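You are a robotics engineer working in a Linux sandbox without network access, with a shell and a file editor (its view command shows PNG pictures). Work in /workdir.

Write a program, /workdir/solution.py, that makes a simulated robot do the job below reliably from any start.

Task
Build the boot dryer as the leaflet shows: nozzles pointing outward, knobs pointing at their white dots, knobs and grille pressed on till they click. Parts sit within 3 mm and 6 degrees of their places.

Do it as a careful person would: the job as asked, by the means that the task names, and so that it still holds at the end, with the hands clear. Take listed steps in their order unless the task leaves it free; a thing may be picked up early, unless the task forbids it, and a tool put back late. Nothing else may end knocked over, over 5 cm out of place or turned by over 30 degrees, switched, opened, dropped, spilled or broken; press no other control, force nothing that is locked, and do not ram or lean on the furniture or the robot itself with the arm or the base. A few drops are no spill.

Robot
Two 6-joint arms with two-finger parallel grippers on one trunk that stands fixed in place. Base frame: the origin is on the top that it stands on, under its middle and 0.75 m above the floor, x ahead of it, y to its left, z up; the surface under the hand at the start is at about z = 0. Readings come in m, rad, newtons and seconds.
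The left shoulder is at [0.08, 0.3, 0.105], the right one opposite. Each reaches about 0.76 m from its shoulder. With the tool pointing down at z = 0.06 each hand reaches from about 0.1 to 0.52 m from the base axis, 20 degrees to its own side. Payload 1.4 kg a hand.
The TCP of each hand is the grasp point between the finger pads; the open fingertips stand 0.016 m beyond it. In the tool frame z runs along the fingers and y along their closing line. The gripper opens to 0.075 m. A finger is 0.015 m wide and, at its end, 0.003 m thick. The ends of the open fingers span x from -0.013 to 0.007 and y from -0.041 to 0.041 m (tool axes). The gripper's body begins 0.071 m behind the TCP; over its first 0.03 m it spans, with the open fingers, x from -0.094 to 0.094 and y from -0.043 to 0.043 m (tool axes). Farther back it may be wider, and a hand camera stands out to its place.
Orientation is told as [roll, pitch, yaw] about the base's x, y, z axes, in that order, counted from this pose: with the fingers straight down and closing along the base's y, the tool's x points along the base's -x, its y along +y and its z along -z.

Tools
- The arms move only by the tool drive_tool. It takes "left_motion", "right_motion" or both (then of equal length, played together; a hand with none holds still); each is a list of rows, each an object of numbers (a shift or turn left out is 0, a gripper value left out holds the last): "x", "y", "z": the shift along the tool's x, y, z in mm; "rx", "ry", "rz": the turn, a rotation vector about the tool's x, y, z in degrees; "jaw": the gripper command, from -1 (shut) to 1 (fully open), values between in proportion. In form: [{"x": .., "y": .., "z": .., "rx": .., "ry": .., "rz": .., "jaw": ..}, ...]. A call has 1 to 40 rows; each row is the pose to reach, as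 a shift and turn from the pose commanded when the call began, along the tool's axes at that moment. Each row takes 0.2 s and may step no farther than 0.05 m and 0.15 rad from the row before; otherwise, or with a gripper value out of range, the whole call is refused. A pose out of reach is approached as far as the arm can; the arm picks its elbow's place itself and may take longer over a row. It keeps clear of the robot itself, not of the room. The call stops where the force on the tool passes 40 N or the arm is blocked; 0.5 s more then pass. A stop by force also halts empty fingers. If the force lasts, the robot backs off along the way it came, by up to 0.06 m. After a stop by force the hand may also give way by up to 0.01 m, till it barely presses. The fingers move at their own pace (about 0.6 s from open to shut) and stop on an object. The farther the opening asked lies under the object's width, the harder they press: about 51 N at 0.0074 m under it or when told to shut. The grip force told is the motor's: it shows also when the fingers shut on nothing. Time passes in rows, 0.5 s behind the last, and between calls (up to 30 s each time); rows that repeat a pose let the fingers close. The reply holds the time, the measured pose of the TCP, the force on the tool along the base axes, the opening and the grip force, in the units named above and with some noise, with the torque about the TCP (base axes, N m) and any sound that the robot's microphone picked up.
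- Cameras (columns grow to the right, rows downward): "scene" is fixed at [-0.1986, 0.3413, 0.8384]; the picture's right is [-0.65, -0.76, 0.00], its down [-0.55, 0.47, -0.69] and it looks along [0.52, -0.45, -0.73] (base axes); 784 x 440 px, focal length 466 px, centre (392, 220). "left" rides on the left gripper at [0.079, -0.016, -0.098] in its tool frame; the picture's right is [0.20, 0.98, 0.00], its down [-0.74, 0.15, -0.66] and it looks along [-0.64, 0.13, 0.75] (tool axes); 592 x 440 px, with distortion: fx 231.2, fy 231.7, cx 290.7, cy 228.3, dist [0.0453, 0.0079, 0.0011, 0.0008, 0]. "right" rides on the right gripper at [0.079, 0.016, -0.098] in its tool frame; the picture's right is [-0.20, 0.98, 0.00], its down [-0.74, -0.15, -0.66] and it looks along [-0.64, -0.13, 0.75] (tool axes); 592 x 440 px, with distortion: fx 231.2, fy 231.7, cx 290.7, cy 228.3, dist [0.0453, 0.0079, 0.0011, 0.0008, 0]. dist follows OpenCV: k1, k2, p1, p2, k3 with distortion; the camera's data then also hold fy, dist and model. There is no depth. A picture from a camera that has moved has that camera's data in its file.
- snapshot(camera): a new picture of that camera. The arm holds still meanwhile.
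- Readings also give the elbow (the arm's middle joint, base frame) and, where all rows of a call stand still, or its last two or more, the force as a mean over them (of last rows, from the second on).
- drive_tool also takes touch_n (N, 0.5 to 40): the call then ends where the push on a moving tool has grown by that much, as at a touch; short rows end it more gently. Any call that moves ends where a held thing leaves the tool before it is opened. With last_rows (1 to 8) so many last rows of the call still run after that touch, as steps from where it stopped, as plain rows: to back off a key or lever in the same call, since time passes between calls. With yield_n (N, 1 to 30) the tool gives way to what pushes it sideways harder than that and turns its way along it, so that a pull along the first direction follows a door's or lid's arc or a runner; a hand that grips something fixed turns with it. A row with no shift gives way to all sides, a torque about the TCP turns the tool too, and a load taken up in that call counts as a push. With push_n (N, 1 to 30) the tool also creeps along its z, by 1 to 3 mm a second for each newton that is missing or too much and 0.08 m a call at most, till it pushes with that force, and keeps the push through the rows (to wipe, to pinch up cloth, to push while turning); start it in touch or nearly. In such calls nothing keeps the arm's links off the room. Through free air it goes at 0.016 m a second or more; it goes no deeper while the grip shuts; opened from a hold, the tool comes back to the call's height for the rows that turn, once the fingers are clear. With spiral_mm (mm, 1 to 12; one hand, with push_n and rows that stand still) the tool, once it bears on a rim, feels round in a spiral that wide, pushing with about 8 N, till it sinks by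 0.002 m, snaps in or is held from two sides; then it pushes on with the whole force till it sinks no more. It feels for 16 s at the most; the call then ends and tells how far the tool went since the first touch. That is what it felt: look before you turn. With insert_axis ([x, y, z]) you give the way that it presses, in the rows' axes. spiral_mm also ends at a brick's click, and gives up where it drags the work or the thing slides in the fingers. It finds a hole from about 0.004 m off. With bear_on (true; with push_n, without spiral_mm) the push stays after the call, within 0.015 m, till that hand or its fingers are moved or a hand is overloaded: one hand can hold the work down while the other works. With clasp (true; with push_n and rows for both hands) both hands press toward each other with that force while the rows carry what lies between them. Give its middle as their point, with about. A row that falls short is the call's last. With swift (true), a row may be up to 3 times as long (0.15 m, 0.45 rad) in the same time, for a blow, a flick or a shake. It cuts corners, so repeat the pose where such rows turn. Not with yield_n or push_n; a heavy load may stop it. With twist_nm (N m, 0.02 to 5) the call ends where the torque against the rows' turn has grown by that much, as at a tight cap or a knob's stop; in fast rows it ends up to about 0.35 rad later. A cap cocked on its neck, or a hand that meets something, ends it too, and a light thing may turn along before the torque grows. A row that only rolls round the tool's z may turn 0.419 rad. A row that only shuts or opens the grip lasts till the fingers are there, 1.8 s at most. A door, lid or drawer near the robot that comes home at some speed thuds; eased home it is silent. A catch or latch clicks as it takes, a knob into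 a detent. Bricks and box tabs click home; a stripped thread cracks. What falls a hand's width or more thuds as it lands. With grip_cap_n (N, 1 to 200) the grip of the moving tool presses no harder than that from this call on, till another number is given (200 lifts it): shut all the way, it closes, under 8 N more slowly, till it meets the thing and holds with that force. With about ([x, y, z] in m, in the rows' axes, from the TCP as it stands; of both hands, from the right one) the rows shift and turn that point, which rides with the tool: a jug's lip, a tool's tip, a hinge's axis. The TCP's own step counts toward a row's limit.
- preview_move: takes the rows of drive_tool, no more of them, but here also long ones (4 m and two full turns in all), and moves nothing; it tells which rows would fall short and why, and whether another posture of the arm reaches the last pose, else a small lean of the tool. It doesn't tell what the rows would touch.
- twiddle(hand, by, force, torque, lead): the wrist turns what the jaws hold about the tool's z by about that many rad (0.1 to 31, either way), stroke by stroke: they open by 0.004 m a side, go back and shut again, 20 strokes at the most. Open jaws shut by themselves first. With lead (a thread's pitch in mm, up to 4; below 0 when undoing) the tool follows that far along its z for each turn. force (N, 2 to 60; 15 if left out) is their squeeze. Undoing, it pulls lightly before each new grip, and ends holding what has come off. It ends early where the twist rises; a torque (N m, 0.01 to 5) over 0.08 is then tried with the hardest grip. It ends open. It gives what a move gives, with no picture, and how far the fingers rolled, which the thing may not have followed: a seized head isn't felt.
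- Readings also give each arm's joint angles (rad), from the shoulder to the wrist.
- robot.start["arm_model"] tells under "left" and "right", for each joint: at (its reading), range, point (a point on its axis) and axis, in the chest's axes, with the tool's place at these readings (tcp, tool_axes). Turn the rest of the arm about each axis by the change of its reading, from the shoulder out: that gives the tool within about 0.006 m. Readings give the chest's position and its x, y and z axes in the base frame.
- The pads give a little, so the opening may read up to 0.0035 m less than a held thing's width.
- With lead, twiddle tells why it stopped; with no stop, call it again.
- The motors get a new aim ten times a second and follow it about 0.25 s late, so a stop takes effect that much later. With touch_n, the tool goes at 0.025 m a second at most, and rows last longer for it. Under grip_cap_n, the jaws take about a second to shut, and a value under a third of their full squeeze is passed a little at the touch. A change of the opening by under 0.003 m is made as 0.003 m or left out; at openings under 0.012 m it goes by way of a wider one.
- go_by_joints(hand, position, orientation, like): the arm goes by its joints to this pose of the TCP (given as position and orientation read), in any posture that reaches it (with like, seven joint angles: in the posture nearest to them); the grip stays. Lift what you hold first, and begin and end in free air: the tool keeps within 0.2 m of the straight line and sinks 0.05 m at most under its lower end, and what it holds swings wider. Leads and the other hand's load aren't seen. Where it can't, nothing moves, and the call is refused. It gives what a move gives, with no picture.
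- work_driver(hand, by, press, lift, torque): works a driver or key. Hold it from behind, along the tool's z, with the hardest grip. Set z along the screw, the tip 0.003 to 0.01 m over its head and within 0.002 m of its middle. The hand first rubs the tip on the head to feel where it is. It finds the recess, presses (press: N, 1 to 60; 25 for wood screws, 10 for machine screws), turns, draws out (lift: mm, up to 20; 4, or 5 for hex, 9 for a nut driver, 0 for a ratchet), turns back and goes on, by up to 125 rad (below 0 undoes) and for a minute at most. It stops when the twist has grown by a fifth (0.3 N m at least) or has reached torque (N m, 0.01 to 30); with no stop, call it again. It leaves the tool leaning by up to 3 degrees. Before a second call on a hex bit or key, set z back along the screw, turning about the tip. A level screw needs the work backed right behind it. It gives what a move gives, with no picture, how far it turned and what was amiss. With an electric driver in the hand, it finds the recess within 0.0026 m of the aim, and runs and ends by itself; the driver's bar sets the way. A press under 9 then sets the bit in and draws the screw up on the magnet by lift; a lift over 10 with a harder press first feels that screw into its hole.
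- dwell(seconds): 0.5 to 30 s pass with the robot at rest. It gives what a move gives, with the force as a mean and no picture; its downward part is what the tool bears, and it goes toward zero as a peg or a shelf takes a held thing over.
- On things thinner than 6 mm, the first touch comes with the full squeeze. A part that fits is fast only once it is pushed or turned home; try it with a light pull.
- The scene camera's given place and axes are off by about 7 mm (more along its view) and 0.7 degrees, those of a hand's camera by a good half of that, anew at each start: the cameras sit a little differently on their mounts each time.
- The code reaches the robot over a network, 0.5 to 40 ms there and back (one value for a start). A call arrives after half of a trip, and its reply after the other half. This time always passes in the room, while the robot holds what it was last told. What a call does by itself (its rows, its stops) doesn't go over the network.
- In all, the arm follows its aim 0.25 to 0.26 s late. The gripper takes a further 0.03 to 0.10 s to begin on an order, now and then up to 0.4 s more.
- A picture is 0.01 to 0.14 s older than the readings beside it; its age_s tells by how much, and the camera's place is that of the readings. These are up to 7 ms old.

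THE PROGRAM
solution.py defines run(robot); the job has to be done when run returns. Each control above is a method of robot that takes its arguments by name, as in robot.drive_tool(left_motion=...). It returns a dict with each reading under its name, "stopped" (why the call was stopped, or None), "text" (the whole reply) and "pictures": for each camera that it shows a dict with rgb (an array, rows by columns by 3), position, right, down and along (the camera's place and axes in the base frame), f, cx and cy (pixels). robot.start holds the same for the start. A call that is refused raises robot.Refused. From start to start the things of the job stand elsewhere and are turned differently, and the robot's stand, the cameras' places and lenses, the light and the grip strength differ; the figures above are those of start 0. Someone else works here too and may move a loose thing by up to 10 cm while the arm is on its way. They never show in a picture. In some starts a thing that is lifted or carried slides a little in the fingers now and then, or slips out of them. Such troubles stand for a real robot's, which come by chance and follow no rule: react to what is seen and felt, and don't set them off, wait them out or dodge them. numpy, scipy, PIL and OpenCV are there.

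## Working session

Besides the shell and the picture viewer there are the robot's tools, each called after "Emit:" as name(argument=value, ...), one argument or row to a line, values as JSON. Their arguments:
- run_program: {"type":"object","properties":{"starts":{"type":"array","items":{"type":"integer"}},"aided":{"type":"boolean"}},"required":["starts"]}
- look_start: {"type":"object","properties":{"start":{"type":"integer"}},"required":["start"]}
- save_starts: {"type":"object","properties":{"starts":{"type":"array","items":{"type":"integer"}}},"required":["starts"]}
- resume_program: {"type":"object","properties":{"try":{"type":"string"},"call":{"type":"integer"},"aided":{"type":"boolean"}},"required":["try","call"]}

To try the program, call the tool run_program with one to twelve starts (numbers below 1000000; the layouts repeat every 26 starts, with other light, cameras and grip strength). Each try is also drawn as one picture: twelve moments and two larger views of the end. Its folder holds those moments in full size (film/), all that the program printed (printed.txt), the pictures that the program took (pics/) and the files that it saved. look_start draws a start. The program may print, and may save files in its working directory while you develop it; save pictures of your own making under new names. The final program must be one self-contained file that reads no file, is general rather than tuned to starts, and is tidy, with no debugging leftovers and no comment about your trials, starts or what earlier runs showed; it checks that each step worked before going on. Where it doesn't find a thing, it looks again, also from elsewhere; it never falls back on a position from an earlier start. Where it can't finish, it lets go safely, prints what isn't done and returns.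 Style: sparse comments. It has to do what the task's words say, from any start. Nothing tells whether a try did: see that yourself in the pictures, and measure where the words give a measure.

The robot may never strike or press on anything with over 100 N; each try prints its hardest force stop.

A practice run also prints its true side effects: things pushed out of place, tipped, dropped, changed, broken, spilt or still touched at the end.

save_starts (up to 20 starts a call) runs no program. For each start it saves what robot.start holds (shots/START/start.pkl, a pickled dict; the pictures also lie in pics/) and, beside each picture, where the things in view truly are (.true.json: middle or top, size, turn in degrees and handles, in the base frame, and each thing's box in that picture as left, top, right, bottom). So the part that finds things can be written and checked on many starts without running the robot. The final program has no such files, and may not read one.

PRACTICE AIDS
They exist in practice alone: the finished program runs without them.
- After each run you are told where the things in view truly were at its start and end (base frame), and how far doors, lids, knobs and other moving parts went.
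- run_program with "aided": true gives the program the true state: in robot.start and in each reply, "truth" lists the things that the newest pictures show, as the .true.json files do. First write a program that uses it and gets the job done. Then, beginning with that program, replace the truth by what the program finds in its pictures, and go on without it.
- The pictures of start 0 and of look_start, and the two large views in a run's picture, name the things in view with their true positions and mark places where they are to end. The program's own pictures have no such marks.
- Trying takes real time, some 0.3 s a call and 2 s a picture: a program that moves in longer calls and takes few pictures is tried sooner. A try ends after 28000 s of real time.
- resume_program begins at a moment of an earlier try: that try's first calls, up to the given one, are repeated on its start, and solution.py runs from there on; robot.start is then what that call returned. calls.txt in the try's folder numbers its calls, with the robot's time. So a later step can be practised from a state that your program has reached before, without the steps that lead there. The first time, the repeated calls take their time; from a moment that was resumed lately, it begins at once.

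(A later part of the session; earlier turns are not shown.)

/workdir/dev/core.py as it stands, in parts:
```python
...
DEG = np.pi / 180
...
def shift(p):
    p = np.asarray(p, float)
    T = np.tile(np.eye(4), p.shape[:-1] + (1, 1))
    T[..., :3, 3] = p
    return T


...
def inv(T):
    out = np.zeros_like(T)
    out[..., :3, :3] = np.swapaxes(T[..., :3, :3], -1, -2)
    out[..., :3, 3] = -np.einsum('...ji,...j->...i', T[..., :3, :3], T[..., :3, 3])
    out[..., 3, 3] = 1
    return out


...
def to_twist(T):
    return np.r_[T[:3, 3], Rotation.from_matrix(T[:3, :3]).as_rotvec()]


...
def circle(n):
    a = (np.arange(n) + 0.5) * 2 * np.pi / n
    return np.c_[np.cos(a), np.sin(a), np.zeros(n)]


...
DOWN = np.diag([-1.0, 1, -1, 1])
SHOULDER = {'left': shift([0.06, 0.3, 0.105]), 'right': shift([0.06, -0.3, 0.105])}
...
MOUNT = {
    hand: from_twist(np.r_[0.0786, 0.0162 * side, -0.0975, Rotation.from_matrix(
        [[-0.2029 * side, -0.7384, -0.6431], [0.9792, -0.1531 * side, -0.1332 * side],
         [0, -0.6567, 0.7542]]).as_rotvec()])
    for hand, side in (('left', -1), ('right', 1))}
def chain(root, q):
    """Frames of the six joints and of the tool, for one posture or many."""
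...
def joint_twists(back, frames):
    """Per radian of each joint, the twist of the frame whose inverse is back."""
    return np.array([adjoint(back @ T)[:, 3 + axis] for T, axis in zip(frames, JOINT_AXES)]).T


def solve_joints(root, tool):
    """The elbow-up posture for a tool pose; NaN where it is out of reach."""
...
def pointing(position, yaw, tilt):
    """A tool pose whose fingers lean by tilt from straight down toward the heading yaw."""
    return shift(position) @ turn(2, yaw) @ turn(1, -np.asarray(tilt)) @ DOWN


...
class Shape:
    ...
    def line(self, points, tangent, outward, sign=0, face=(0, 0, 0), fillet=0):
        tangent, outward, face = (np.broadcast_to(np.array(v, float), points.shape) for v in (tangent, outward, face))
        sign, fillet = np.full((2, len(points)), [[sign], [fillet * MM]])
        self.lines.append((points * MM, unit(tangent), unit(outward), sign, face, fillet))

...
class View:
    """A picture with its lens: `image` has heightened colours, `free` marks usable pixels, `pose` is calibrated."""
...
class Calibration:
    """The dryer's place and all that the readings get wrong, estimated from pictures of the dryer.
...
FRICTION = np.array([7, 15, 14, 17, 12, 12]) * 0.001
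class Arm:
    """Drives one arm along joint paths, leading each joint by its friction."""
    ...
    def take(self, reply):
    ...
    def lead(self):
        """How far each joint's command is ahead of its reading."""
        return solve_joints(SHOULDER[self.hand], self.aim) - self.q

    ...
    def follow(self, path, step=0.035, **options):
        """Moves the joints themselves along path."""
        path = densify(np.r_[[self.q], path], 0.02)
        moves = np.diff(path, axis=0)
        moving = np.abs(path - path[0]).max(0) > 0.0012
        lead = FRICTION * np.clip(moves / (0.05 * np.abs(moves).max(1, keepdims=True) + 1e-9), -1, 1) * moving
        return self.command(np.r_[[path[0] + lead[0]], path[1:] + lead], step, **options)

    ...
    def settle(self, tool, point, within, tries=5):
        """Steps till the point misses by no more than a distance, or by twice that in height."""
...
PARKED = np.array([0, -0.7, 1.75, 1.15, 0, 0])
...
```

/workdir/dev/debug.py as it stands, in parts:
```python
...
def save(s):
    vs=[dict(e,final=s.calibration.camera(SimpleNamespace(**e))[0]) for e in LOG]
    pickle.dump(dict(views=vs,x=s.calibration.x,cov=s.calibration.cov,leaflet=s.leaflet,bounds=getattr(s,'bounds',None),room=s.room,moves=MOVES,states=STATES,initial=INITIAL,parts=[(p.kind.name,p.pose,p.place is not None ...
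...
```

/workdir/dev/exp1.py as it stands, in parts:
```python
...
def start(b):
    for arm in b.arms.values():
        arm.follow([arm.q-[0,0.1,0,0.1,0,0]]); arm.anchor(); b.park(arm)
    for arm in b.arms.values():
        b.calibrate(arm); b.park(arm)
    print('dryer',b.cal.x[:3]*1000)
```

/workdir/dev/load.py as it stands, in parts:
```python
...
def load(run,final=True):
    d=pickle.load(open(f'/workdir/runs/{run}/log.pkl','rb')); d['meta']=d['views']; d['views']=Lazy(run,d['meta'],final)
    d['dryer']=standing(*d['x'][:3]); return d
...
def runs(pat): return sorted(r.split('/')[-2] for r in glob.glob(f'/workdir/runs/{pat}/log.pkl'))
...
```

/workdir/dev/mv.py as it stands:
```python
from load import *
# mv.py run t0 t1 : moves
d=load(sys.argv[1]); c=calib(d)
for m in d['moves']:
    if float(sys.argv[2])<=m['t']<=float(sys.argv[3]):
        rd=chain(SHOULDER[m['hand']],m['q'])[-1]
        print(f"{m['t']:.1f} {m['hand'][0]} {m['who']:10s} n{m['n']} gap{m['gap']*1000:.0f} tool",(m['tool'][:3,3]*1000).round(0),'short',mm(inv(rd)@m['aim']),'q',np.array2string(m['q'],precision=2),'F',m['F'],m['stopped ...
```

```bash
cd /workdir; grep 'text' runs/028_start120/debug.txt | cut -c1-260 | sort | uniq -c | sort -rn | head -12; cd dev; python3 mv.py 028_start120 158 196 | cut -c1-200;  python3 mv.py 028_start120 262 303 | cut -c1-200 | tail -22
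```

```text
      3       text ['heard: snap']
      1       text ['stopped in row 7 (right hand): the held thing left the tool; the commanded pose is now the measured one']
159.2 r command    n9 gap39 tool [432. -73. 108.] short [ 2.2  3.1  7.4 -0.4  0.7 -0.9] q [0.57 0.52 1.23 1.07 0.14 0.26] F [0.5, -0.2, 1.7] 
160.4 r command    n3 gap39 tool [433. -74. 104.] short [-0.6 -3.6  4.1  0.7 -0.3  0.3] q [0.56 0.52 1.25 1.05 0.15 0.26] F [0.6, 0.3, 0.0] 
162.1 r command    n4 gap39 tool [432. -73.  98.] short [ 2.1  1.5  7.7 -0.3  0.5 -0.4] q [0.56 0.53 1.27 1.04 0.14 0.25] F [-0.7, -1.2, 0.1] 
163.0 r command    n2 gap39 tool [433. -72.  96.] short [-3.7 -4.2 -4.6  0.5 -1.2  1. ] q [0.56 0.53 1.28 1.02 0.14 0.26] F [2.2, 2.4, 1.1] 
163.9 r command    n2 gap39 tool [433. -74.  96.] short [ -6.6  -4.2 -11.4   0.2  -1.5   1.1] q [0.56 0.53 1.28 1.03 0.15 0.26] F [0.0, 0.7, -1.6] 
164.9 r command    n2 gap39 tool [434. -73.  97.] short [-11.6   0.  -10.6  -1.2  -2.7   1.4] q [0.56 0.53 1.27 1.03 0.15 0.26] F [-0.6, -0.1, -1.4] 
167.8 r command    n12 gap39 tool [433. -73.  94.] short [ 1.   0.7  3.1 -0.6 -0.2  0.1] q [0.56 0.51 1.31 1.   0.15 0.26] F [2.5, 1.3, 4.2] 
170.5 r command    n11 gap39 tool [432. -73.  93.] short [37.5 -2.9 24.7  1.4  9.  -1.3] q [0.56 0.51 1.31 1.   0.14 0.26] F [-0.9, -1.1, 9.2] 
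172.1 r command    n5 gap39 tool [433. -73.  94.] short [ 1.7 -0.5  0.6 -0.   0.3 -0. ] q [0.56 0.51 1.31 0.99 0.15 0.26] F [-1.2, 0.1, 1.7] 
189.4 r feel_round n2 gap39 tool [434. -72.  93.] short [ 1.8  0.3 -0.9  0.8  1.4 -0.4] q [0.56 0.49 1.35 0.95 0.14 0.26] F [-2.8, -0.2, 10.8] 
190.9 r command    n5 gap39 tool [435. -71.  93.] short [ -5.2  -0.5 -17.9   0.   -0.1   0. ] q [0.56 0.5  1.33 0.97 0.13 0.26] F [-2.9, -0.3, -1.0] 
192.2 r command    n4 gap39 tool [436. -71.  93.] short [-0.2 -1.8 -9.   1.3  0.7  0.2] q [0.56 0.53 1.28 1.02 0.14 0.26] F [-4.5, -3.2, 4.0] 
193.9 r command    n4 gap39 tool [434. -72.  94.] short [ 5.6 -1.7 -9.8  1.6  0.9  0.3] q [0.56 0.52 1.3  0.99 0.14 0.26] F [0.9, 0.5, 8.4] 
194.8 r command    n2 gap39 tool [434. -72.  93.] short [ 5.5 -2.1 -3.4  2.4  1.7  0.1] q [0.56 0.52 1.3  0.99 0.14 0.26] F [-1.7, -0.6, 6.5] 
195.8 r command    n2 gap39 tool [435. -72.  93.] short [ 1.2 -1.4 -6.2  1.9  0.9  0.3] q [0.56 0.52 1.3  1.   0.14 0.27] F [-4.9, -2.5, 4.5] 
264.1 r command    n8 gap39 tool [414. -81.  93.] short [-23.4   0.2  -0.9  -0.7  -3.7   0.5] q [0.55 0.61 1.13 1.25 0.09 0.24] F [-0.6, -1.6, 6.7] 
266.6 r command    n8 gap39 tool [412. -82.  93.] short [-28.1  -0.   -5.4   0.4  -6.4   1.7] q [0.55 0.57 1.2  1.2  0.1  0.27] F [1.6, 1.7, 10.4] 
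269.6 r command    n11 gap39 tool [412. -82.  92.] short [-29.6   3.7   2.4   0.1  -6.3   1.5] q [0.56 0.57 1.21 1.19 0.1  0.27] F [1.1, 0.5, 11.8] 
270.5 r command    n2 gap39 tool [412. -82.  92.] short [-36.8   3.7   3.6   0.3  -7.8   1.8] q [0.56 0.57 1.2  1.19 0.11 0.27] F [-1.3, -0.6, 10.4] 
271.5 r command    n2 gap39 tool [412. -82.  92.] short [-36.7   1.4   6.    0.4  -7.3   1.8] q [0.56 0.57 1.2  1.19 0.11 0.28] F [-0.3, -0.4, 12.2] 
272.4 r command    n2 gap39 tool [413. -82.  92.] short [-35.7   0.5  10.1   0.6  -7.    0.5] q [0.55 0.57 1.2  1.19 0.11 0.27] F [0.1, 0.2, 12.6] 
273.3 r command    n2 gap39 tool [413. -82.  92.] short [-35.5  -0.1  10.7   0.6  -6.8   0.7] q [0.56 0.57 1.21 1.18 0.11 0.27] F [-2.6, 0.1, 12.1] 
274.2 r command    n2 gap39 tool [413. -82.  92.] short [-35.3  -0.5  10.8   0.7  -6.7   0.9] q [0.55 0.57 1.2  1.18 0.11 0.26] F [-1.3, -0.5, 13.2] 
275.2 r command    n2 gap39 tool [413. -82.  92.] short [-35.1   0.3  10.8   0.5  -6.6   2. ] q [0.55 0.57 1.21 1.18 0.11 0.27] F [-0.2, 0.2, 13.4] 
280.3 r command    n23 gap39 tool [411. -83.  91.] short [-18.9   1.3  22.6   0.9  -2.5   0.9] q [0.56 0.53 1.27 1.13 0.11 0.27] F [0.2, 0.1, 18.2] 
283.1 r command    n11 gap39 tool [406. -85.  89.] short [21.2 -2.6 25.1  1.8  7.7 -0.5] q [0.56 0.5  1.33 1.1  0.11 0.26] F [2.3, 1.2, 19.9] 
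284.4 r command    n4 gap39 tool [407. -84.  91.] short [ 1.8 -0.3  1.6  0.1  0.8  0.2] q [0.56 0.49 1.33 1.09 0.11 0.26] F [3.6, 0.8, 9.9] 
301.1 r feel_round n2 gap39 tool [409. -83.  92.] short [ 4.4  0.7  2.8  0.1 -4.   0.9] q [0.55 0.59 1.18 1.23 0.09 0.24] F [-0.2, 0.9, 11.5] 
302.4 r command    n4 gap39 tool [410. -82.  92.] short [-0.2 -0.6 -9.6 -0.1 -0.5 -0. ] q [0.55 0.62 1.12 1.27 0.09 0.24] F [-1.5, -1.1, 5.5] 
```

```bash
cd /workdir/dev; cat t56.py; python3 t56.py 028_start120:31,32,33,43,49,50
```

```text
from load import *
ims=[]
for spec in sys.argv[1:]:
    r,ns=spec.split(':'); d=load(r,False)
    for n in ns.split(','):
        v=d['views'][int(n)]
        ims.append(cv2.resize(up(v,v.rgb[...,::-1]),(444,330)))
        for name,T,who,sh in v.notes:
            if name!='dryer' and who!='review': ims.append(cv2.resize(crop(v,KINDS[name].shape,T,330,f'{r[9:]} #{n} {who} {sh:.2f}',pad=1.8),(444,330)))
sheet(ims,4)
```

View /workdir/v/a.png

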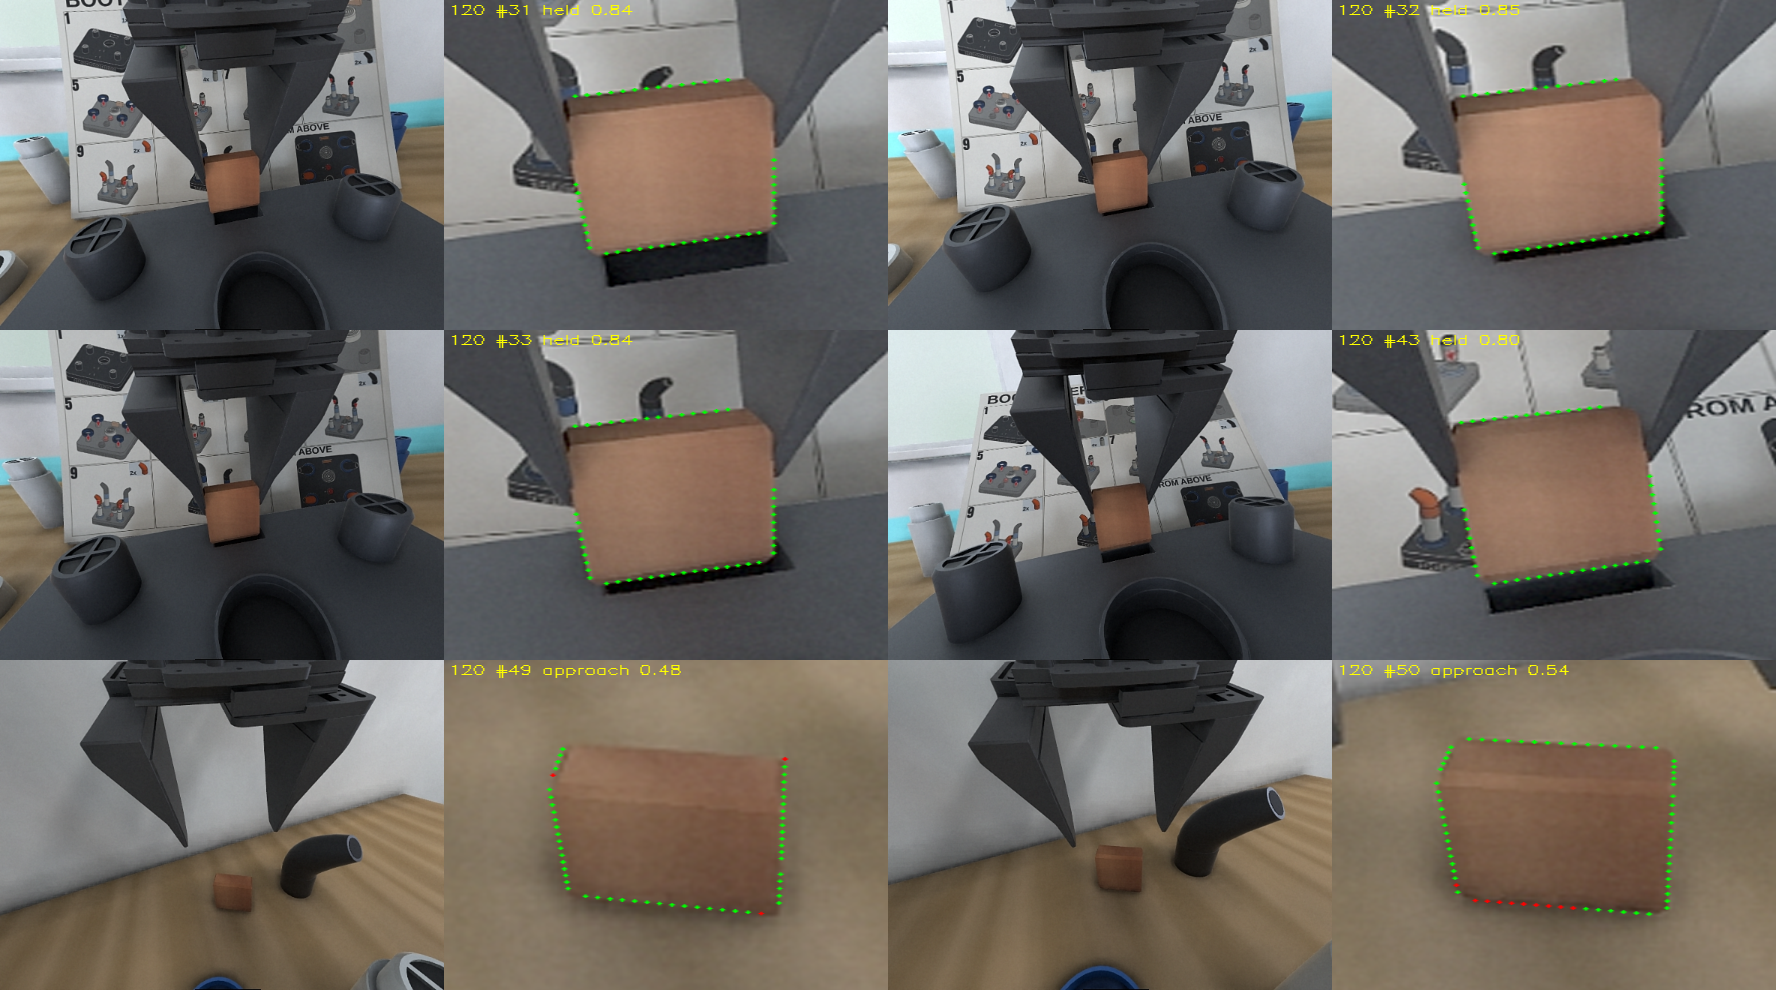

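```bash
cd /workdir; grep -n 'spiral' runs/028_start120/calls.txt | head -3 | cut -c1-600; head -3 runs/028_start120/calls.txt | cut -c1-300; grep -h 'text' runs/028_*/debug.txt | cut -c1-260 | sed 's/[0-9.]\+/N/g' | sort | uniq -c | sort -rn | head -12
```

```text
1 1.3 s go_by_joints
2 2.6 s drive_tool
3 3.4 s go_by_joints
     30       text ['heard: snap']
      4       text ['stopped in row N (right hand): the held thing left the tool; the commanded pose is now the measured one']
      2       text ['stopped in row N (right hand): it sank and bears again, or is held from two sides; the commanded pose is now the measured one']
      1       text ['stopped in row N (right hand): the force on the tool passed its limit at N N (the readings are from after the stop); the commanded pose is now the measured one']
      1       text ['stopped in row N (left hand): the held thing left the tool; the commanded pose is now the measured one']
      1       text ["left hand out of reach, approached as far as the arm can: row N (row N: the arm would meet the robot's body; short by N m and N rad)"]
```

```bash
cd /workdir/dev; cat > t65.py <<'EOF'
from load import *
# friction per run
for r in runs(sys.argv[1]):
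    d=load(r); out=r[9:]
    for hand in SHOULDER:
        M=[m for m in d['moves'] if m['hand']==hand]
        sp=[i for i,m in enumerate(M) if m['who']=='feel_round']
        M=M[:sp[0]] if sp else M
        q=np.array([m['q'] for m in M]); lead=np.array([solve_joints(SHOULDER[hand],m['aim'])-m['q'] for m in M]); dq=np.diff(q,axis=0,prepend=q[:1])
        ok=np.array([m['n']>5 and not m['adrift'] and m['tool'][2,3]>0.12 for m in M])
        fr=[];bi=[]
        for j in range(6):
            a=lead[ok&(dq[:,j]>0.05),j]; b=lead[ok&(dq[:,j]<-0.05),j]
            fr.append((np.median(a)-np.median(b))/2*1000); bi.append((np.median(a)+np.median(b))/2*1000)
        out+=f' {hand[0]} {np.round(fr).astype(int)} bias {np.round(bi).astype(int)}'
    print(out)
print(FRICTION)
EOF
python3 t65.py '028_*'
```

```text
108 l [ 6 14 16 15 12 10] bias [ 0  3 -3 -4 -1  2] r [ 5 13 15 13 14 14] bias [ 0  3 -5  0  1  0]
110 l [ 6 12 16 15 11 14] bias [-2  2 -3 -1  1 -1] r [ 8  9 15 12 13 13] bias [ 0  6 -3 -1  0  0]
118 l [ 4 10 14 13 12 12] bias [-1  6 -2  0 -3  0] r [ 5 14 15 12 12 12] bias [ 1  1 -2  0  0  1]
120 l [ 6 10 14 13 13 10] bias [ 1  7 -4 -2  2  0] r [ 7  7 14 13 10 10] bias [ 0  3  0 -5  3  0]
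123 l [ 4 13 15 13 12 11] bias [ 2  1 -5 -3  2  2] r [ 6 12 16 13 14 11] bias [-1  2 -5  1 -1  0]
124 l [ 3 10 15 14 11 14] bias [ 0  6 -4 -1  0 -1] r [ 4 10 14 14 12 12] bias [ 1  5 -4 -2  0 -1]
125 l [ 7 14 13 15 11 12] bias [ 0  3  0 -2  1  0] r [ 7 13 14 13 11 11] bias [ 1 -2 -1 -2  0  2]
126 l [ 4  9 13 13 11 12] bias [-1  3 -1 -2  1  1] r [ 4 13 15 14 12 11] bias [ 0  4 -3 -2  0  0]
128 l [ 7 12 13 15 12 14] bias [ 1  4 -2 -2  1  1] r [ 9  9 13 13 14 13] bias [-2  6 -4 -1 -1  0]
129 l [ 5 14 15 14 12 11] bias [ 0  2 -2 -2 -1  0] r [ 7  9 13 11 11 11] bias [ 2  2 -3 -2  1  1]
[0. 0. 0. 0. 0. 0.]
```

```bash
cd /workdir; for s in 129 128; do awk '/CARRY timer/{f=1} /CARRY drip/{f=0} f' runs/028_start$s/debug.txt | cut -c1-140; done
```

```text
352s CARRY timer knob right place from [ 243. -306.] to [-92.   0.] yaw 90 tilt 12 w 34 score 85 keep 17 wall 367
    measure 58 approach timer knob [-1.4  1.6 -0.2 -0.  -0.   1.9] 0.84 61
    measure 58 review boot nozzle [ 0.9  0.9  0.5  0.  -0.  -0.6] 0.74 57
    measure 59 approach timer knob [ 0.  -0.3 -0.2 -0.  -0.   0.6] 0.84 61
      settle True [ 0.5 -0.1 -0.5] [ 0.3  0.3 -0.5]
      settle True [-0.4 -0.   0.8] [0.1 0.3 0.1]
    grasp gap -1.9 force 55.4
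    held 60 True [-0.5 -1.   0.1 -0.2  0.1 -0.3] 0.84 41
    held 61 True [ 0.   0.  -0.  -0.2  0.1  0.8] 0.75 41
    sight 61 right True [-0.1 -0.3  0.  -0.  -0.   0.1] 0.72 154
      settle False [-0.7 -1.1 -1. ] [ 0.5  0.4 -0. ]
      settle False [-0.4 -1.8  0.2] [ 0.3  0.  -0.1]
      press 8 [-0.2 -0.3  0.8] z 57.6 F [1.4, 0.9, 14.1] False
!! 411:spiral [ 1  1 -1]
    enter False miss [-2.8 -2.8 -7.1]
!! 411:jam time
    held 62 True [ 0.1  0.  -0.  -0.1  0.1 -0.4] 0.66 41
    sight 62 right True [-0.2 -0.6 -0.  -0.   0.1 -0. ] 0.71 145
    held 63 True [ 0.1  0.  -0.1  0.  -0.   0.1] 0.67 41
    sight 63 right True [ 0.  -0.7 -0.  -0.1  0.  -0.1] 0.71 145
    held 64 True [ 0.   0.  -0.1 -0.   0.  -0.1] 0.67 41
    sight 64 right True [-0.5  0.2  0.3 -0.   0.   0.1] 0.71 152
      settle False [1.9 1.5 3.5] [-0.2 -0.4  0.1]
      settle False [0.4 0.1 2.3] [-0.1 -0.2  0. ]
      press 8 [-0.1  0.4  0.2] z 56.7 F [-0.7, -1.8, 19.9] False
!! 446:spiral [1 0 0]
    enter False miss [-3.5 -4.9 -7.1]
!! 446:jam time
    held 65 True [-0.1 -0.1  0.1  0.1 -0.1 -0. ] 0.69 41
    sight 65 right True [ 0.2 -0.5  0.  -0.   0.  -0.1] 0.72 148
    held 66 True [ 0.   0.  -0.1 -0.   0.  -0. ] 0.69 41
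    sight 66 right True [ 0.4 -0.7  0.  -0.1  0.  -0.1] 0.71 148
    held 67 True [ 0.   0.  -0.1 -0.1  0.  -0. ] 0.69 41
    sight 67 right True [-0.1 -0.3 -0.1 -0.   0.  -0. ] 0.72 149
      settle False [ 1.8 -1.3  3.2] [ 0.3 -0.6  0.1]
      settle False [-0.2  0.3  4.7] [-0.6  0.   0.5]
    enter True miss [-0.7 -0.2 -0.2]
      text ['heard: snap']
      press 15 [-0.1 -0.4 -1.2] z 48.6 F [0.2, -1.9, 22.4] True
    home True miss [-0.5  0.1  1.2]
!! 467:STOP  the force on the tool passed its limit 
      text ['stopped in row 1 (right hand): the force on the tool passed its limit at 40 N (the readings are from after the stop); the comma
    sight 68 right True [-0.6 -0.2 -0.1 -0.   0.1  0. ] 0.74 175
    measure 68 inspect timer knob [-0.5  0.2  0.5 -0.  -0.  -0.4] 0.71 58
    inspect timer knob [-0.5  0.2  0.5 -0.  -0.  -0.4] sound True
337s CARRY timer knob right place from [ 128. -237.] to [-92.   0.] yaw 90 tilt 0 w 34 score 68 keep 6 wall 348
    measure 55 approach timer knob [ 0.4 -0.2 -0.3  0.  -0.  -2. ] 0.76 47
!! 344:F ould come too near the robot@g
344s CARRY timer knob left place from [ 128. -237.] to [-92.   0.] yaw 90 tilt 36 w 34 score 60 keep 6 wall 356
    measure 57 approach timer knob [-1.6  0.6  0.4 -0.   0.   1.1] 0.84 61
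!! 354:F ould come too near the robot@g
354s CARRY timer knob right relay from [ 127. -238.] to [ 201. -297.] yaw 39 tilt -36 w 34 score 32 keep 6 wall 371
    measure 59 approach timer knob [ 2.1 -1.4  0.5 -0.   0.   1.4] 0.79 61
    measure 60 approach timer knob [ 0.2  0.3  0.4 -0.   0.   0.3] 0.67 61
      settle True [-1.3 -0.1  0.3] [-0.2 -0.1 -0. ]
      settle True [ 0.7  0.1 -0.4] [ 0.1  0.2 -0.2]
    grasp gap -1.2 force 57.8
    held 61 True [ 0.3 -0.5  1.3 -0.4  0.4 -0.8] 0.79 49
    held 62 True [ 0.7 -0.   1.5  0.9 -1.4  0.9] 0.79 49
      settle True [-0.2 -0.2 -0.6] [0.1 0.1 0.1]
      press 4 [ 0.1  0.2 -0.6] z 11.3 F [0.4, -1.7, 7.4] True
    measure 63 put_down timer knob [-0.2  0.6  0.9 -0.   0.   0.4] 0.76 60
393s CARRY timer knob right place from [ 201. -296.] to [-92.   0.] yaw 90 tilt 12 w 34 score 85 keep 17 wall 408
    measure 65 approach timer knob [ 0.4  0.4 -1.3 -0.   0.  -1.9] 0.77 61
    measure 66 approach timer knob [-0.4 -0.   0.   0.  -0.  -1.1] 0.77 61
      settle True [ 0.7 -1.1  0.4] [ 0.1  0.2 -0.1]
      settle True [-0.3 -0.5 -0.2] [ 0.1  0.3 -0.3]
    grasp gap -1.9 force 58.1
    held 67 True [ 0.5  0.8  1.7  0.1 -0.2 -1.9] 0.8 40
    held 68 True [-0.1 -1.6 -0.8 -0.4  0.1  1.6] 0.54 38
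    sight 68 right True [ 0.2  0.1  0.3  0.1  0.  -0.1] 0.6 282
      settle False [ 0.1 -0.2  0.6] [ 0.  -0.   0.3]
      settle True [ 0.1 -0.2 -0.9] [ 0.  -0.   0.3]
      press 8 [-0.  -0.1  0.5] z 57.9 F [0.1, 0.3, 13.4] False
!! 440:spiral [-1  0  0]
    enter False miss [-0.8 -2.  -7.7]
!! 440:jam time
    held 69 True [ 0.1  0.3  0.   0.  -0.  -0.1] 0.53 39
    sight 69 right True [ 0.1 -0.2 -0.3  0.   0.  -0. ] 0.61 273
    held 70 True [-0.1  0.1  0.  -0.   0.   0.1] 0.53 39
    sight 70 right True [ 0.8 -0.5  0.3 -0.  -0.1 -0.1] 0.62 273
    held 71 True [ 0.1  0.1 -0.3  0.3  0.  -0.1] 0.52 40
    sight 71 right True [ 0.1  0.1  0.2 -0.  -0.1  0. ] 0.6 274
      settle False [3.1 1.2 3.2] [-0.1  0.8 -0.2]
      settle False [1.1 1.6 1.3] [ 0.2  0.3 -0. ]
    enter True miss [ 0.5  0.6 -0.5]
      text ['heard: snap']
      press 15 [-0.3 -0.5 -1.8] z 48.5 F [-1.1, -2.2, 24.4] True
    home True miss [0.8 1.1 1.3]
    sight 72 right True [-0.2  0.1 -0.2  0.   0.  -0. ] 0.62 292
    measure 72 inspect timer knob [-0.   0.2  0.2 -0.  -0.   0.5] 0.47 47
    inspect timer knob [-0.   0.2  0.2 -0.  -0.   0.5] sound True
```

```bash
cd /workdir/dev; cat > t66.py <<'EOF'
import re,glob,sys,numpy as np,collections
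rows=[]
for f in sorted(glob.glob(f'/workdir/runs/{sys.argv[1]}/debug.txt')):
    L=open(f).read().split('\n'); kind=None; first=False
    for i,l in enumerate(L):
        if ' CARRY ' in l: kind=l.split('CARRY ')[1][:6]; hand=' left ' in l; first=True; pressed=False; spiral=False; tilt=l.split('tilt ')[1].split()[0]
        if 'settle' in l: last=np.array(re.findall(r'-?\d+\.\d*',l.split(']')[0]),float); ok='True' in l; pressed=spiral=False
        if '  sight' in l and 'True' in l: sg=np.array(re.findall(r'-?\d+\.\d*',l.split('[')[1].split(']')[0]),float)
        if 'press 8' in l: pressed=True
        if 'spiral' in l: spiral=True
        if l.startswith('    enter'):
            if first: rows.append((f.split('/')[-2][9:],kind,'L' if hand else 'R',tilt,last,ok,pressed,spiral,sg))
            first=False
c=collections.defaultdict(lambda:[0,0,0])
for r in rows: c[r[1]][0]+=1; c[r[1]][1]+=r[6]; c[r[1]][2]+=r[7]
print(dict(c))
m=np.array([np.hypot(*r[4][:2]) for r in rows]); p=np.array([r[6] for r in rows]); s=np.array([r[7] for r in rows])
for a,b in ((0,.5),(.5,.8),(.8,1.2),(1.2,2),(2,99)): k=(m>=a)&(m<b); print(a,b,k.sum(),p[k].sum(),s[k].sum())
for r in rows:
    if r[7]: print(*r[:5],r[8][:3])
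EOF
python3 t66.py '028_*'; python3 t66.py '027_*' | head -6;  python3 t66.py '020_*' | head -6
```

```text
{'cedar ': [12, 4, 3], 'filter': [12, 5, 5], 'grille': [10, 0, 0], 'heat k': [9, 0, 0], 'timer ': [11, 4, 4], 'drip c': [40, 1, 0], 'air tu': [41, 5, 4], 'extens': [20, 2, 1], 'boot n': [20, 0, 0], 'shoe n': [20, 1, 1]}
0 0.5 81 8 7
0.5 0.8 17 0 0
0.8 1.2 30 2 2
1.2 2 44 4 3
2 99 23 8 6
118 cedar  R 18 [2.6 0.5 1.5] [ 0.1 -0.8 -0.5]
118 filter L 24 [1.9 1.6 0.4] [-0.6 -0.  -0.1]
118 extens R 24 [2.1 1.4 0.2] [-0.6 -0.3 -0.4]
120 cedar  R 24 [-0.3 -0.3  0.2] [-0.8 -1.9 -1.4]
120 cedar  R 42 [ 0.  -0.2  0. ] [ 0.3 -0.6 -0.6]
120 timer  R -6 [-0.2 -0.1  0.3] [-0.  -0.6  0.2]
120 shoe n R 24 [ 0.2 -1.1  0.5] [0.1 0.4 0.4]
123 filter L 6 [-0.1  0.   0.9] [ 1.2 -0.5 -0.1]
124 filter R 0 [-1.7 -1.  -0.6] [0.2 0.7 2.2]
124 filter R 18 [1.6 0.4 0.3] [-0.3 -0.   0.2]
124 filter L 18 [-1.9  1.6  2. ] [-1.  -0.3  0.8]
124 timer  R 12 [ 0.2 -0.1  0.1] [0.6 0.  0.5]
124 air tu R 12 [-2.6 -1.4  0.5] [-0.2 -1.8  1.3]
128 timer  R 12 [ 0.1 -0.2 -0.9] [0.2 0.1 0.3]
128 air tu R 12 [-1.  -0.2 -0. ] [ 0.3 -0.5 -0.3]
128 air tu R 12 [-0.3  0.3 -0.3] [ 0.2 -0.4  0.1]
129 timer  R 12 [-0.4 -1.8  0.2] [-0.1 -0.3  0. ]
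129 air tu R 12 [-1.7 -1.3  0.3] [-1.   0.7 -0.3]
{'filter': [7, 4, 0], 'cedar ': [4, 3, 0], 'grille': [3, 1, 0], 'heat k': [3, 2, 0], 'timer ': [4, 2, 0], 'drip c': [12, 0, 0], 'air tu': [11, 2, 0], 'extens': [4, 0, 0], 'boot n': [2, 0, 0]}
0 0.5 20 4 0
0.5 0.8 6 4 0
0.8 1.2 9 4 0
1.2 2 8 2 0
2 99 7 0 0
{'filter': [11, 6, 0], 'cedar ': [7, 1, 0], 'grille': [7, 2, 0], 'heat k': [7, 3, 0], 'timer ': [7, 1, 0], 'drip c': [28, 2, 0], 'air tu': [28, 1, 0], 'extens': [14, 1, 0], 'boot n': [13, 1, 0], 'shoe n': [10, 0, 0]}
0 0.5 50 10 0
0.5 0.8 21 0 0
0.8 1.2 17 1 0
1.2 2 26 2 0
2 99 18 5 0
```

```bash
cd /workdir/dev; cat > t67.py <<'EOF'
from load import *
D=[]
for r in runs('028_*')+runs('020_*'):
    d=load(r)
    for hand in SHOULDER:
        M=[m for m in d['moves'] if m['hand']==hand]
        sp=[i for i,m in enumerate(M) if m['who']=='feel_round']
        M=M[:sp[0]] if sp else M
        for a,b in zip(M,M[1:]):
            if b['n']==2 and b['who']=='command' and not a['adrift'] and not b['adrift'] and abs(a['gap']-b['gap'])<0.001:
                qa=solve_joints(SHOULDER[hand],a['aim']); qb=solve_joints(SHOULDER[hand],b['aim'])
                D.append(np.r_[qa-a['q'],qb-a['q'],b['q']-a['q'],a['way'],a['q']])
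D=np.array(D); print(len(D)); np.save('/tmp/settle.npy',D)
im=np.full((640,1500,3),255,'u1')
for j in range(6):
    ox,oy=(j%3)*500+250,(j//3)*320+160
    cv2.line(im,(ox-240,oy),(ox+240,oy),(200,200,200)); cv2.line(im,(ox,oy-150),(ox,oy+150),(200,200,200))
    for k in range(-30,31,10): cv2.line(im,(ox+k*7,oy-4),(ox+k*7,oy+4),(0,0,0)); cv2.line(im,(ox-4,oy+k*7),(ox+4,oy+k*7),(0,0,0))
    for row in D:
        x,y=row[6+j]*7000,row[12+j]*7000
        if abs(x)<240 and abs(y)<150: cv2.circle(im,(int(ox+x),int(oy-y)),1,(0,0,255) if row[18+j]>0.5 else (255,0,0) if row[18+j]<-0.5 else (0,160,0),-1)
cv2.imwrite('/workdir/v/a.png',im)
EOF
python3 t67.py
```

```text
1006
```

View /workdir/v/a.png

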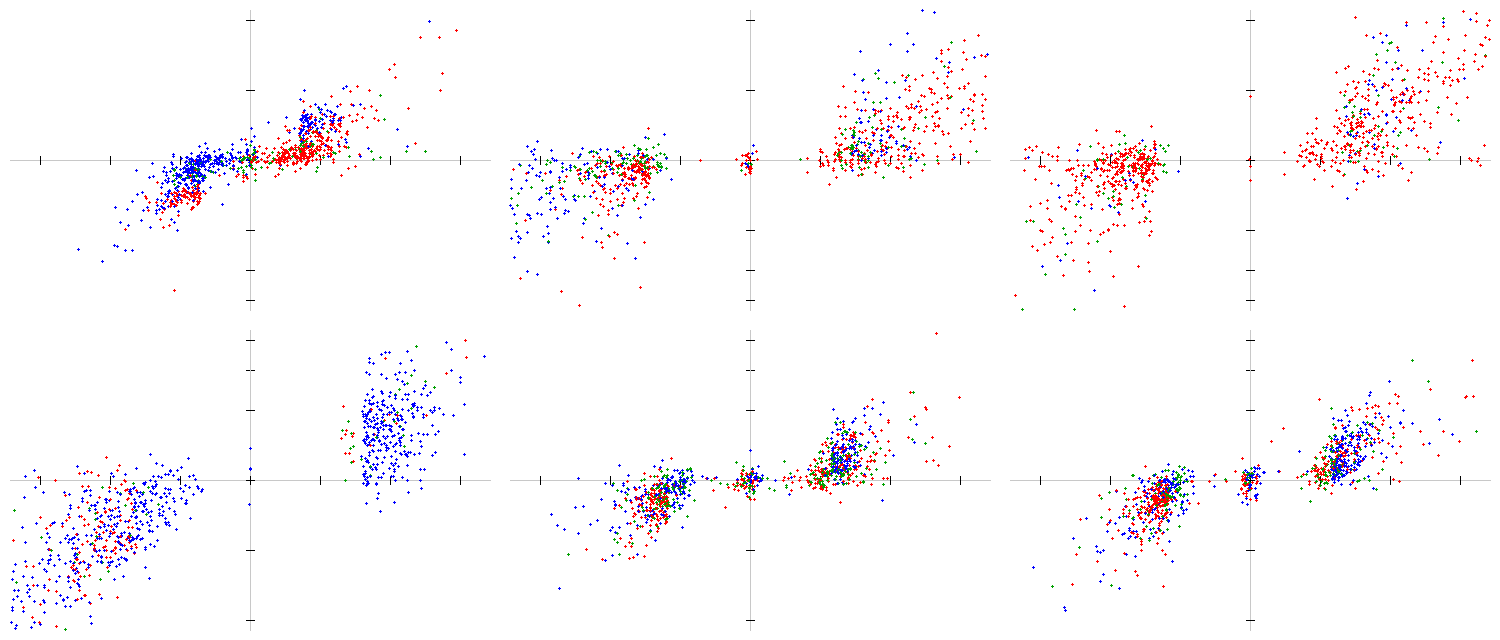

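```bash
cd /workdir/dev; cat > t68.py <<'EOF'
from load import *
from scipy.optimize import least_squares
np.set_printoptions(precision=2)
D=np.load('/tmp/settle.npy'); la,cmd,dq,way,q=np.split(D,5,1)
k=(np.abs(la)<0.035).all(1)&(np.abs(cmd)<0.05).all(1); la,cmd,dq,way,q=(x[k] for x in (la,cmd,dq,way,q)); print(k.sum())
def pred(p,la,cmd,kind):
    F,sig,b=p[:3]*1e-3; la=la-b; cmd=cmd-b; s=np.sign(cmd-la); lo,hi=np.zeros(len(la)),np.abs(cmd-la)+0.02
    for _ in range(30):
        m=(lo+hi)/2
        if kind=='dahl': z=F+(np.minimum(s*la,F)-F)*np.exp(-m/abs(sig))+np.maximum(s*la-F,0)*p[3]
        elif kind=='lin': z=np.minimum(s*la+2*F*m/abs(sig),np.maximum(F,F+(s*la-F)*p[3]))
        elif kind=='over': z=np.maximum(F,F+(s*la-F)*p[3])-abs(sig)*100*np.abs(cmd-la)
        up=m+z<s*cmd; lo=np.where(up,m,lo); hi=np.where(up,hi,m)
    return s*m
J=np.array([joint_twists(inv(shift(f[-1][:3,3])),f[:-1])[:3] for f in (chain(SHOULDER['left'],x) for x in q)])
def err(P): e=np.einsum('nij,nj->ni',J,P-dq)*1000; return np.sqrt((e**2).mean(0)),np.median(np.hypot(e[:,0],e[:,1])),np.percentile(np.hypot(e[:,0],e[:,1]),90)
print('now',err(np.sign(cmd)*np.maximum(np.abs(cmd)-np.where(np.sign(cmd)*la>0.6*FRICTION,np.abs(la),0.9*FRICTION),0)))
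for kind in ('dahl','lin','over'):
    P=[]
    for j in range(6):
        f=least_squares(lambda p:(pred(p,la[:,j],cmd[:,j],kind)-dq[:,j])*1000,[FRICTION[j]*1000,3,0,0.5],loss='soft_l1',diff_step=1e-3,x_scale=[1,1,1,.1])
        P.append(pred(f.x,la[:,j],cmd[:,j],kind)); print(kind,j,f.x,round(np.std(P[-1]-dq[:,j])*1000,2))
    print(err(np.array(P).T))
EOF
python3 t68.py
```

```text
926
now (array([1.24, 1.02, 1.82]), np.float64(1.155150396534208), np.float64(2.498210932566743))
dahl 0 [8.37 4.96 0.31 0.54] 1.8
dahl 1 [19.36  1.56 -4.18  0.83] 3.65
dahl 2 [16.25  0.87 -5.79  0.61] 4.99
dahl 3 [12.93  2.18  0.45  0.47] 4.9
dahl 4 [10.83 -1.08 -0.24  0.77] 2.24
dahl 5 [10.56  0.82 -0.07  0.46] 2.72
(array([0.88, 0.77, 1.43]), np.float64(0.8485092483331336), np.float64(1.7614929187867776))
lin 0 [6.55 8.41 0.01 0.75] 1.79
lin 1 [16.99  2.81 -4.59  0.89] 3.68
lin 2 [15.69  1.72 -5.32  0.62] 5.02
lin 3 [13.09  7.69  0.88  0.49] 4.89
lin 4 [10.39  3.41 -0.35  0.78] 2.24
lin 5 [10.37  2.97 -0.18  0.47] 2.71
(array([0.9 , 0.76, 1.46]), np.float64(0.8659778419158244), np.float64(1.76462844035227))
over 0 [ 6.74  2.04 -0.09  0.93] 1.95
over 1 [14.21  0.   -1.53  0.92] 3.7
over 2 [13.83  0.   -4.17  0.64] 5.16
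over 3 [11.94 -0.    0.14  0.52] 4.97
over 4 [ 9.74  0.   -0.12  0.83] 2.28
over 5 [ 9.97  0.   -0.01  0.52] 2.74
(array([0.95, 0.8 , 1.51]), np.float64(0.8969246419058887), np.float64(1.8405827607299974))
```

```bash
cd /workdir/dev; cat > t69.py <<'EOF'
from load import *
np.set_printoptions(precision=2)
A=[];B=[];C=[]
for f in glob.glob('/workdir/shots/*/start.pkl'):
    st=pickle.load(open(f,'rb'))
    for h in SHOULDER:
        T=shift(st[h+'_position']); T[:3,:3]=Rotation.from_euler('xyz',st[h+'_orientation']).as_matrix()@DOWN[:3,:3]
        q=solve_joints(SHOULDER[h],T); j=np.array(st[h+'_joint angles'])
        v=View(h,st['pictures'][h]); qc=solve_joints(SHOULDER[h],v.read@inv(MOUNT[h]))
        jj=np.array([j[0],j[1],j[3],j[4],j[5],j[6]]); A.append(q); B.append(jj); C.append(qc)
A,B,C=map(np.array,(A,B,C)); print(len(A),A[0],B[0],C[0]); print(st['left_position'],st['left_orientation'],st['left_joint angles'])
for j in range(6):
    p=np.polyfit(B[:,j],C[:,j],1); print(j,p,'cam-joint',np.std(np.round(p[0])*B[:,j]-C[:,j])*1000,'pose-joint',np.std(np.round(p[0])*B[:,j]-A[:,j])*1000,'pose-cam',np.std(A[:,j]-C[:,j])*1000)
# still pairs
S=[]
for r in runs('028_*'):
    d=load(r)
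    for hand in SHOULDER:
        M=[m for m in d['moves'] if m['hand']==hand]
        for a,b in zip(M,M[1:]):
            if np.allclose(a['aim'],b['aim']) and b['gap']>0.06 and a['tool'][2,3]>0.11 and a['gap']>0.062: S.append(np.r_[b['q']-a['q'],to_twist(inv(a['tool'])@b['tool'])])
S=np.array(S); print(len(S),S.std(0)*1000/2**.5,S.mean(0)*1000)
EOF
python3 t69.py
```

```text
50 [-0.01  0.44  1.34  1.37  0.01 -0.01] [0.01 0.44 1.35 1.37 1.56 0.01] [-0.01  0.44  1.34  1.37  0.01 -0.01]
[0.3987, 0.2946, 0.126] [-0.01, 0.01, 0.003] [0.009, 0.447, 0.0, 1.274, 1.431, 1.56, 0.012]
0 [0.6  0.01] cam-joint 315.3781953327598 pose-joint 315.4804664633542 pose-cam 1.9938195943986128
1 [1. 0.] cam-joint 3.4637344128224905 pose-joint 1.0789404813580128 pose-cam 3.4853571291088103
2 [1. 0.] cam-joint 4.922979289608587 pose-joint 1.29502866268073 pose-cam 4.872715049048652
3 [ 1.01 -0.01] cam-joint 1.7592154435151959 pose-joint 1.1914162555568393 pose-cam 1.7677929887581703
4 [ 0.15 -0.23] cam-joint 11.009461279113982 pose-joint 10.804233467957815 pose-cam 0.9882387171251215
5 [0.6 0. ] cam-joint 311.38632200532965 pose-joint 311.524019735517 pose-cam 2.231273658118622
134 [1.   2.22 4.12 3.23 2.12 2.72 0.6  0.41 0.44 1.95 2.44 2.48] [-0.2   1.28 -1.56  0.34 -0.15 -0.1  -0.28 -0.11  0.14  0.32 -1.18 -0.11]
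```

```bash
cd /workdir; cat > solution.py <<'EOF'
import sys; sys.path.insert(0,'/workdir/dev')
from core import *
import pickle
def run(robot):
    arm=Arm(robot,'right',Calibration()); L=[]
    def log(tag,r,aim):
        arm.take(r); L.append((tag,r['t'],arm.q.copy(),np.array(r['right_joint angles']),aim.copy(),r['right_position'],r['right_orientation']))
    def cmd(q,n=2):
        T=chain(SHOULDER['right'],q)[-1]; r=robot.drive_tool(**arm.rows([T]*n)); arm.aim=T; return r
    arm.follow([arm.q-[0,0.25,0,0,0,0]]); arm.follow([PARKED])
    q0=solve_joints(SHOULDER['right'],pointing(np.array([0.3,-0.2,0.17]),0.2,12*DEG)); arm.follow([q0])
    a=arm.q+arm.lead
    for k in range(10): log('dwell',robot.dwell(seconds=0.5),a)
    for k in range(3):
        v=View('right',robot.snapshot(camera='right')['pictures']['right']); L.append(('cam',0,solve_joints(SHOULDER['right'],v.read@inv(MOUNT['right'])),None,a,None,None))
    amp=FRICTION+0.014; way=np.array([1,-1,1,-1,1,-1.])
    for k in range(130):
        way=np.where(np.abs(a-q0)>amp,-np.sign(a-q0),way); a=a+way*np.array([1.5,2.5,2.2,2.8,2,2.4])*0.001
        log('ramp',cmd(a,1),a)
        if k%5==0: log('dwell',robot.dwell(seconds=0.5),a)
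    rng=np.random.default_rng(0)
    for k in range(130):
        s=rng.choice([-1,0,1],6); a=np.where(s==0,a,arm.q+s*(FRICTION*rng.uniform(0.5,1,6)+rng.uniform(0,0.006,6)))
        log('step',cmd(a,2),a); log('dwell',robot.dwell(seconds=0.5),a)
    arm.follow([PARKED])
    pickle.dump(L,open('exp.pkl','wb'))
EOF
```

```text
(no output)
```

Emit:
run_program(
  starts=[1],
)

```text
start 1: the program ran to its end; ended at 391 s after 434 calls; force stops 0; side effects: none; picture: runs/029_start1/film.png
truly, at the start (base frame, m): boot dryer base middle [0.334, -0.008, 0.042], turned -90.0 degrees; cedar scent block middle [0.075, -0.157, 0.023], turned -24.0 degrees; drip cup middle [0.163, 0.492, 0.007], turned -160.0 degrees; long air tube middle [0.205, 0.376, 0.048], turned 133.0 degrees; shoe nozzle middle [0.401, 0.206, 0.04], turned -50.0 degrees; drip cup middle [0.52, -0.288, 0.007], turned 162.0 degrees; long air tube middle [0.115, -0.4, 0.048], turned 87.0 degrees; shoe nozzle middle [0.333, -0.247, 0.04], turned 6.0 degrees; drip cup middle [0.026, 0.157, 0.007], turned 143.0 degrees; long air tube middle [0.53, 0.368, 0.048], turned -32.0 degrees; short extension tube middle [0.362, 0.404, 0.036], turned -73.0 degrees; boot nozzle middle [0.444, 0.342, 0.048], turned 144.0 degrees; drip cup middle [0.404, -0.522, 0.007], turned -23.0 degrees; long air tube middle [0.458, -0.37, 0.048], turned -91.0 degrees; short extension tube middle [0.38, -0.344, 0.036], turned 168.0 degrees; boot nozzle middle [0.314, -0.377, 0.048], turned -93.0 degrees
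truly, at the end (base frame, m): boot dryer base middle [0.334, -0.008, 0.042], turned -90.0 degrees; cedar scent block middle [0.075, -0.157, 0.023], turned -24.0 degrees; drip cup middle [0.163, 0.492, 0.007], turned -160.0 degrees; long air tube middle [0.205, 0.376, 0.048], turned 133.0 degrees; shoe nozzle middle [0.401, 0.206, 0.04], turned -50.0 degrees; drip cup middle [0.52, -0.288, 0.007], turned 162.0 degrees; long air tube middle [0.115, -0.4, 0.048], turned 87.0 degrees; shoe nozzle middle [0.333, -0.247, 0.04], turned 6.0 degrees; drip cup middle [0.026, 0.157, 0.007], turned 143.0 degrees; long air tube middle [0.53, 0.368, 0.048], turned -32.0 degrees; short extension tube middle [0.362, 0.404, 0.036], turned -73.0 degrees; boot nozzle middle [0.444, 0.342, 0.048], turned 144.0 degrees; drip cup middle [0.404, -0.522, 0.007], turned -23.0 degrees; long air tube middle [0.458, -0.37, 0.048], turned -91.0 degrees; short extension tube middle [0.38, -0.344, 0.036], turned 168.0 degrees; boot nozzle middle [0.314, -0.377, 0.048], turned -93.0 degrees
```

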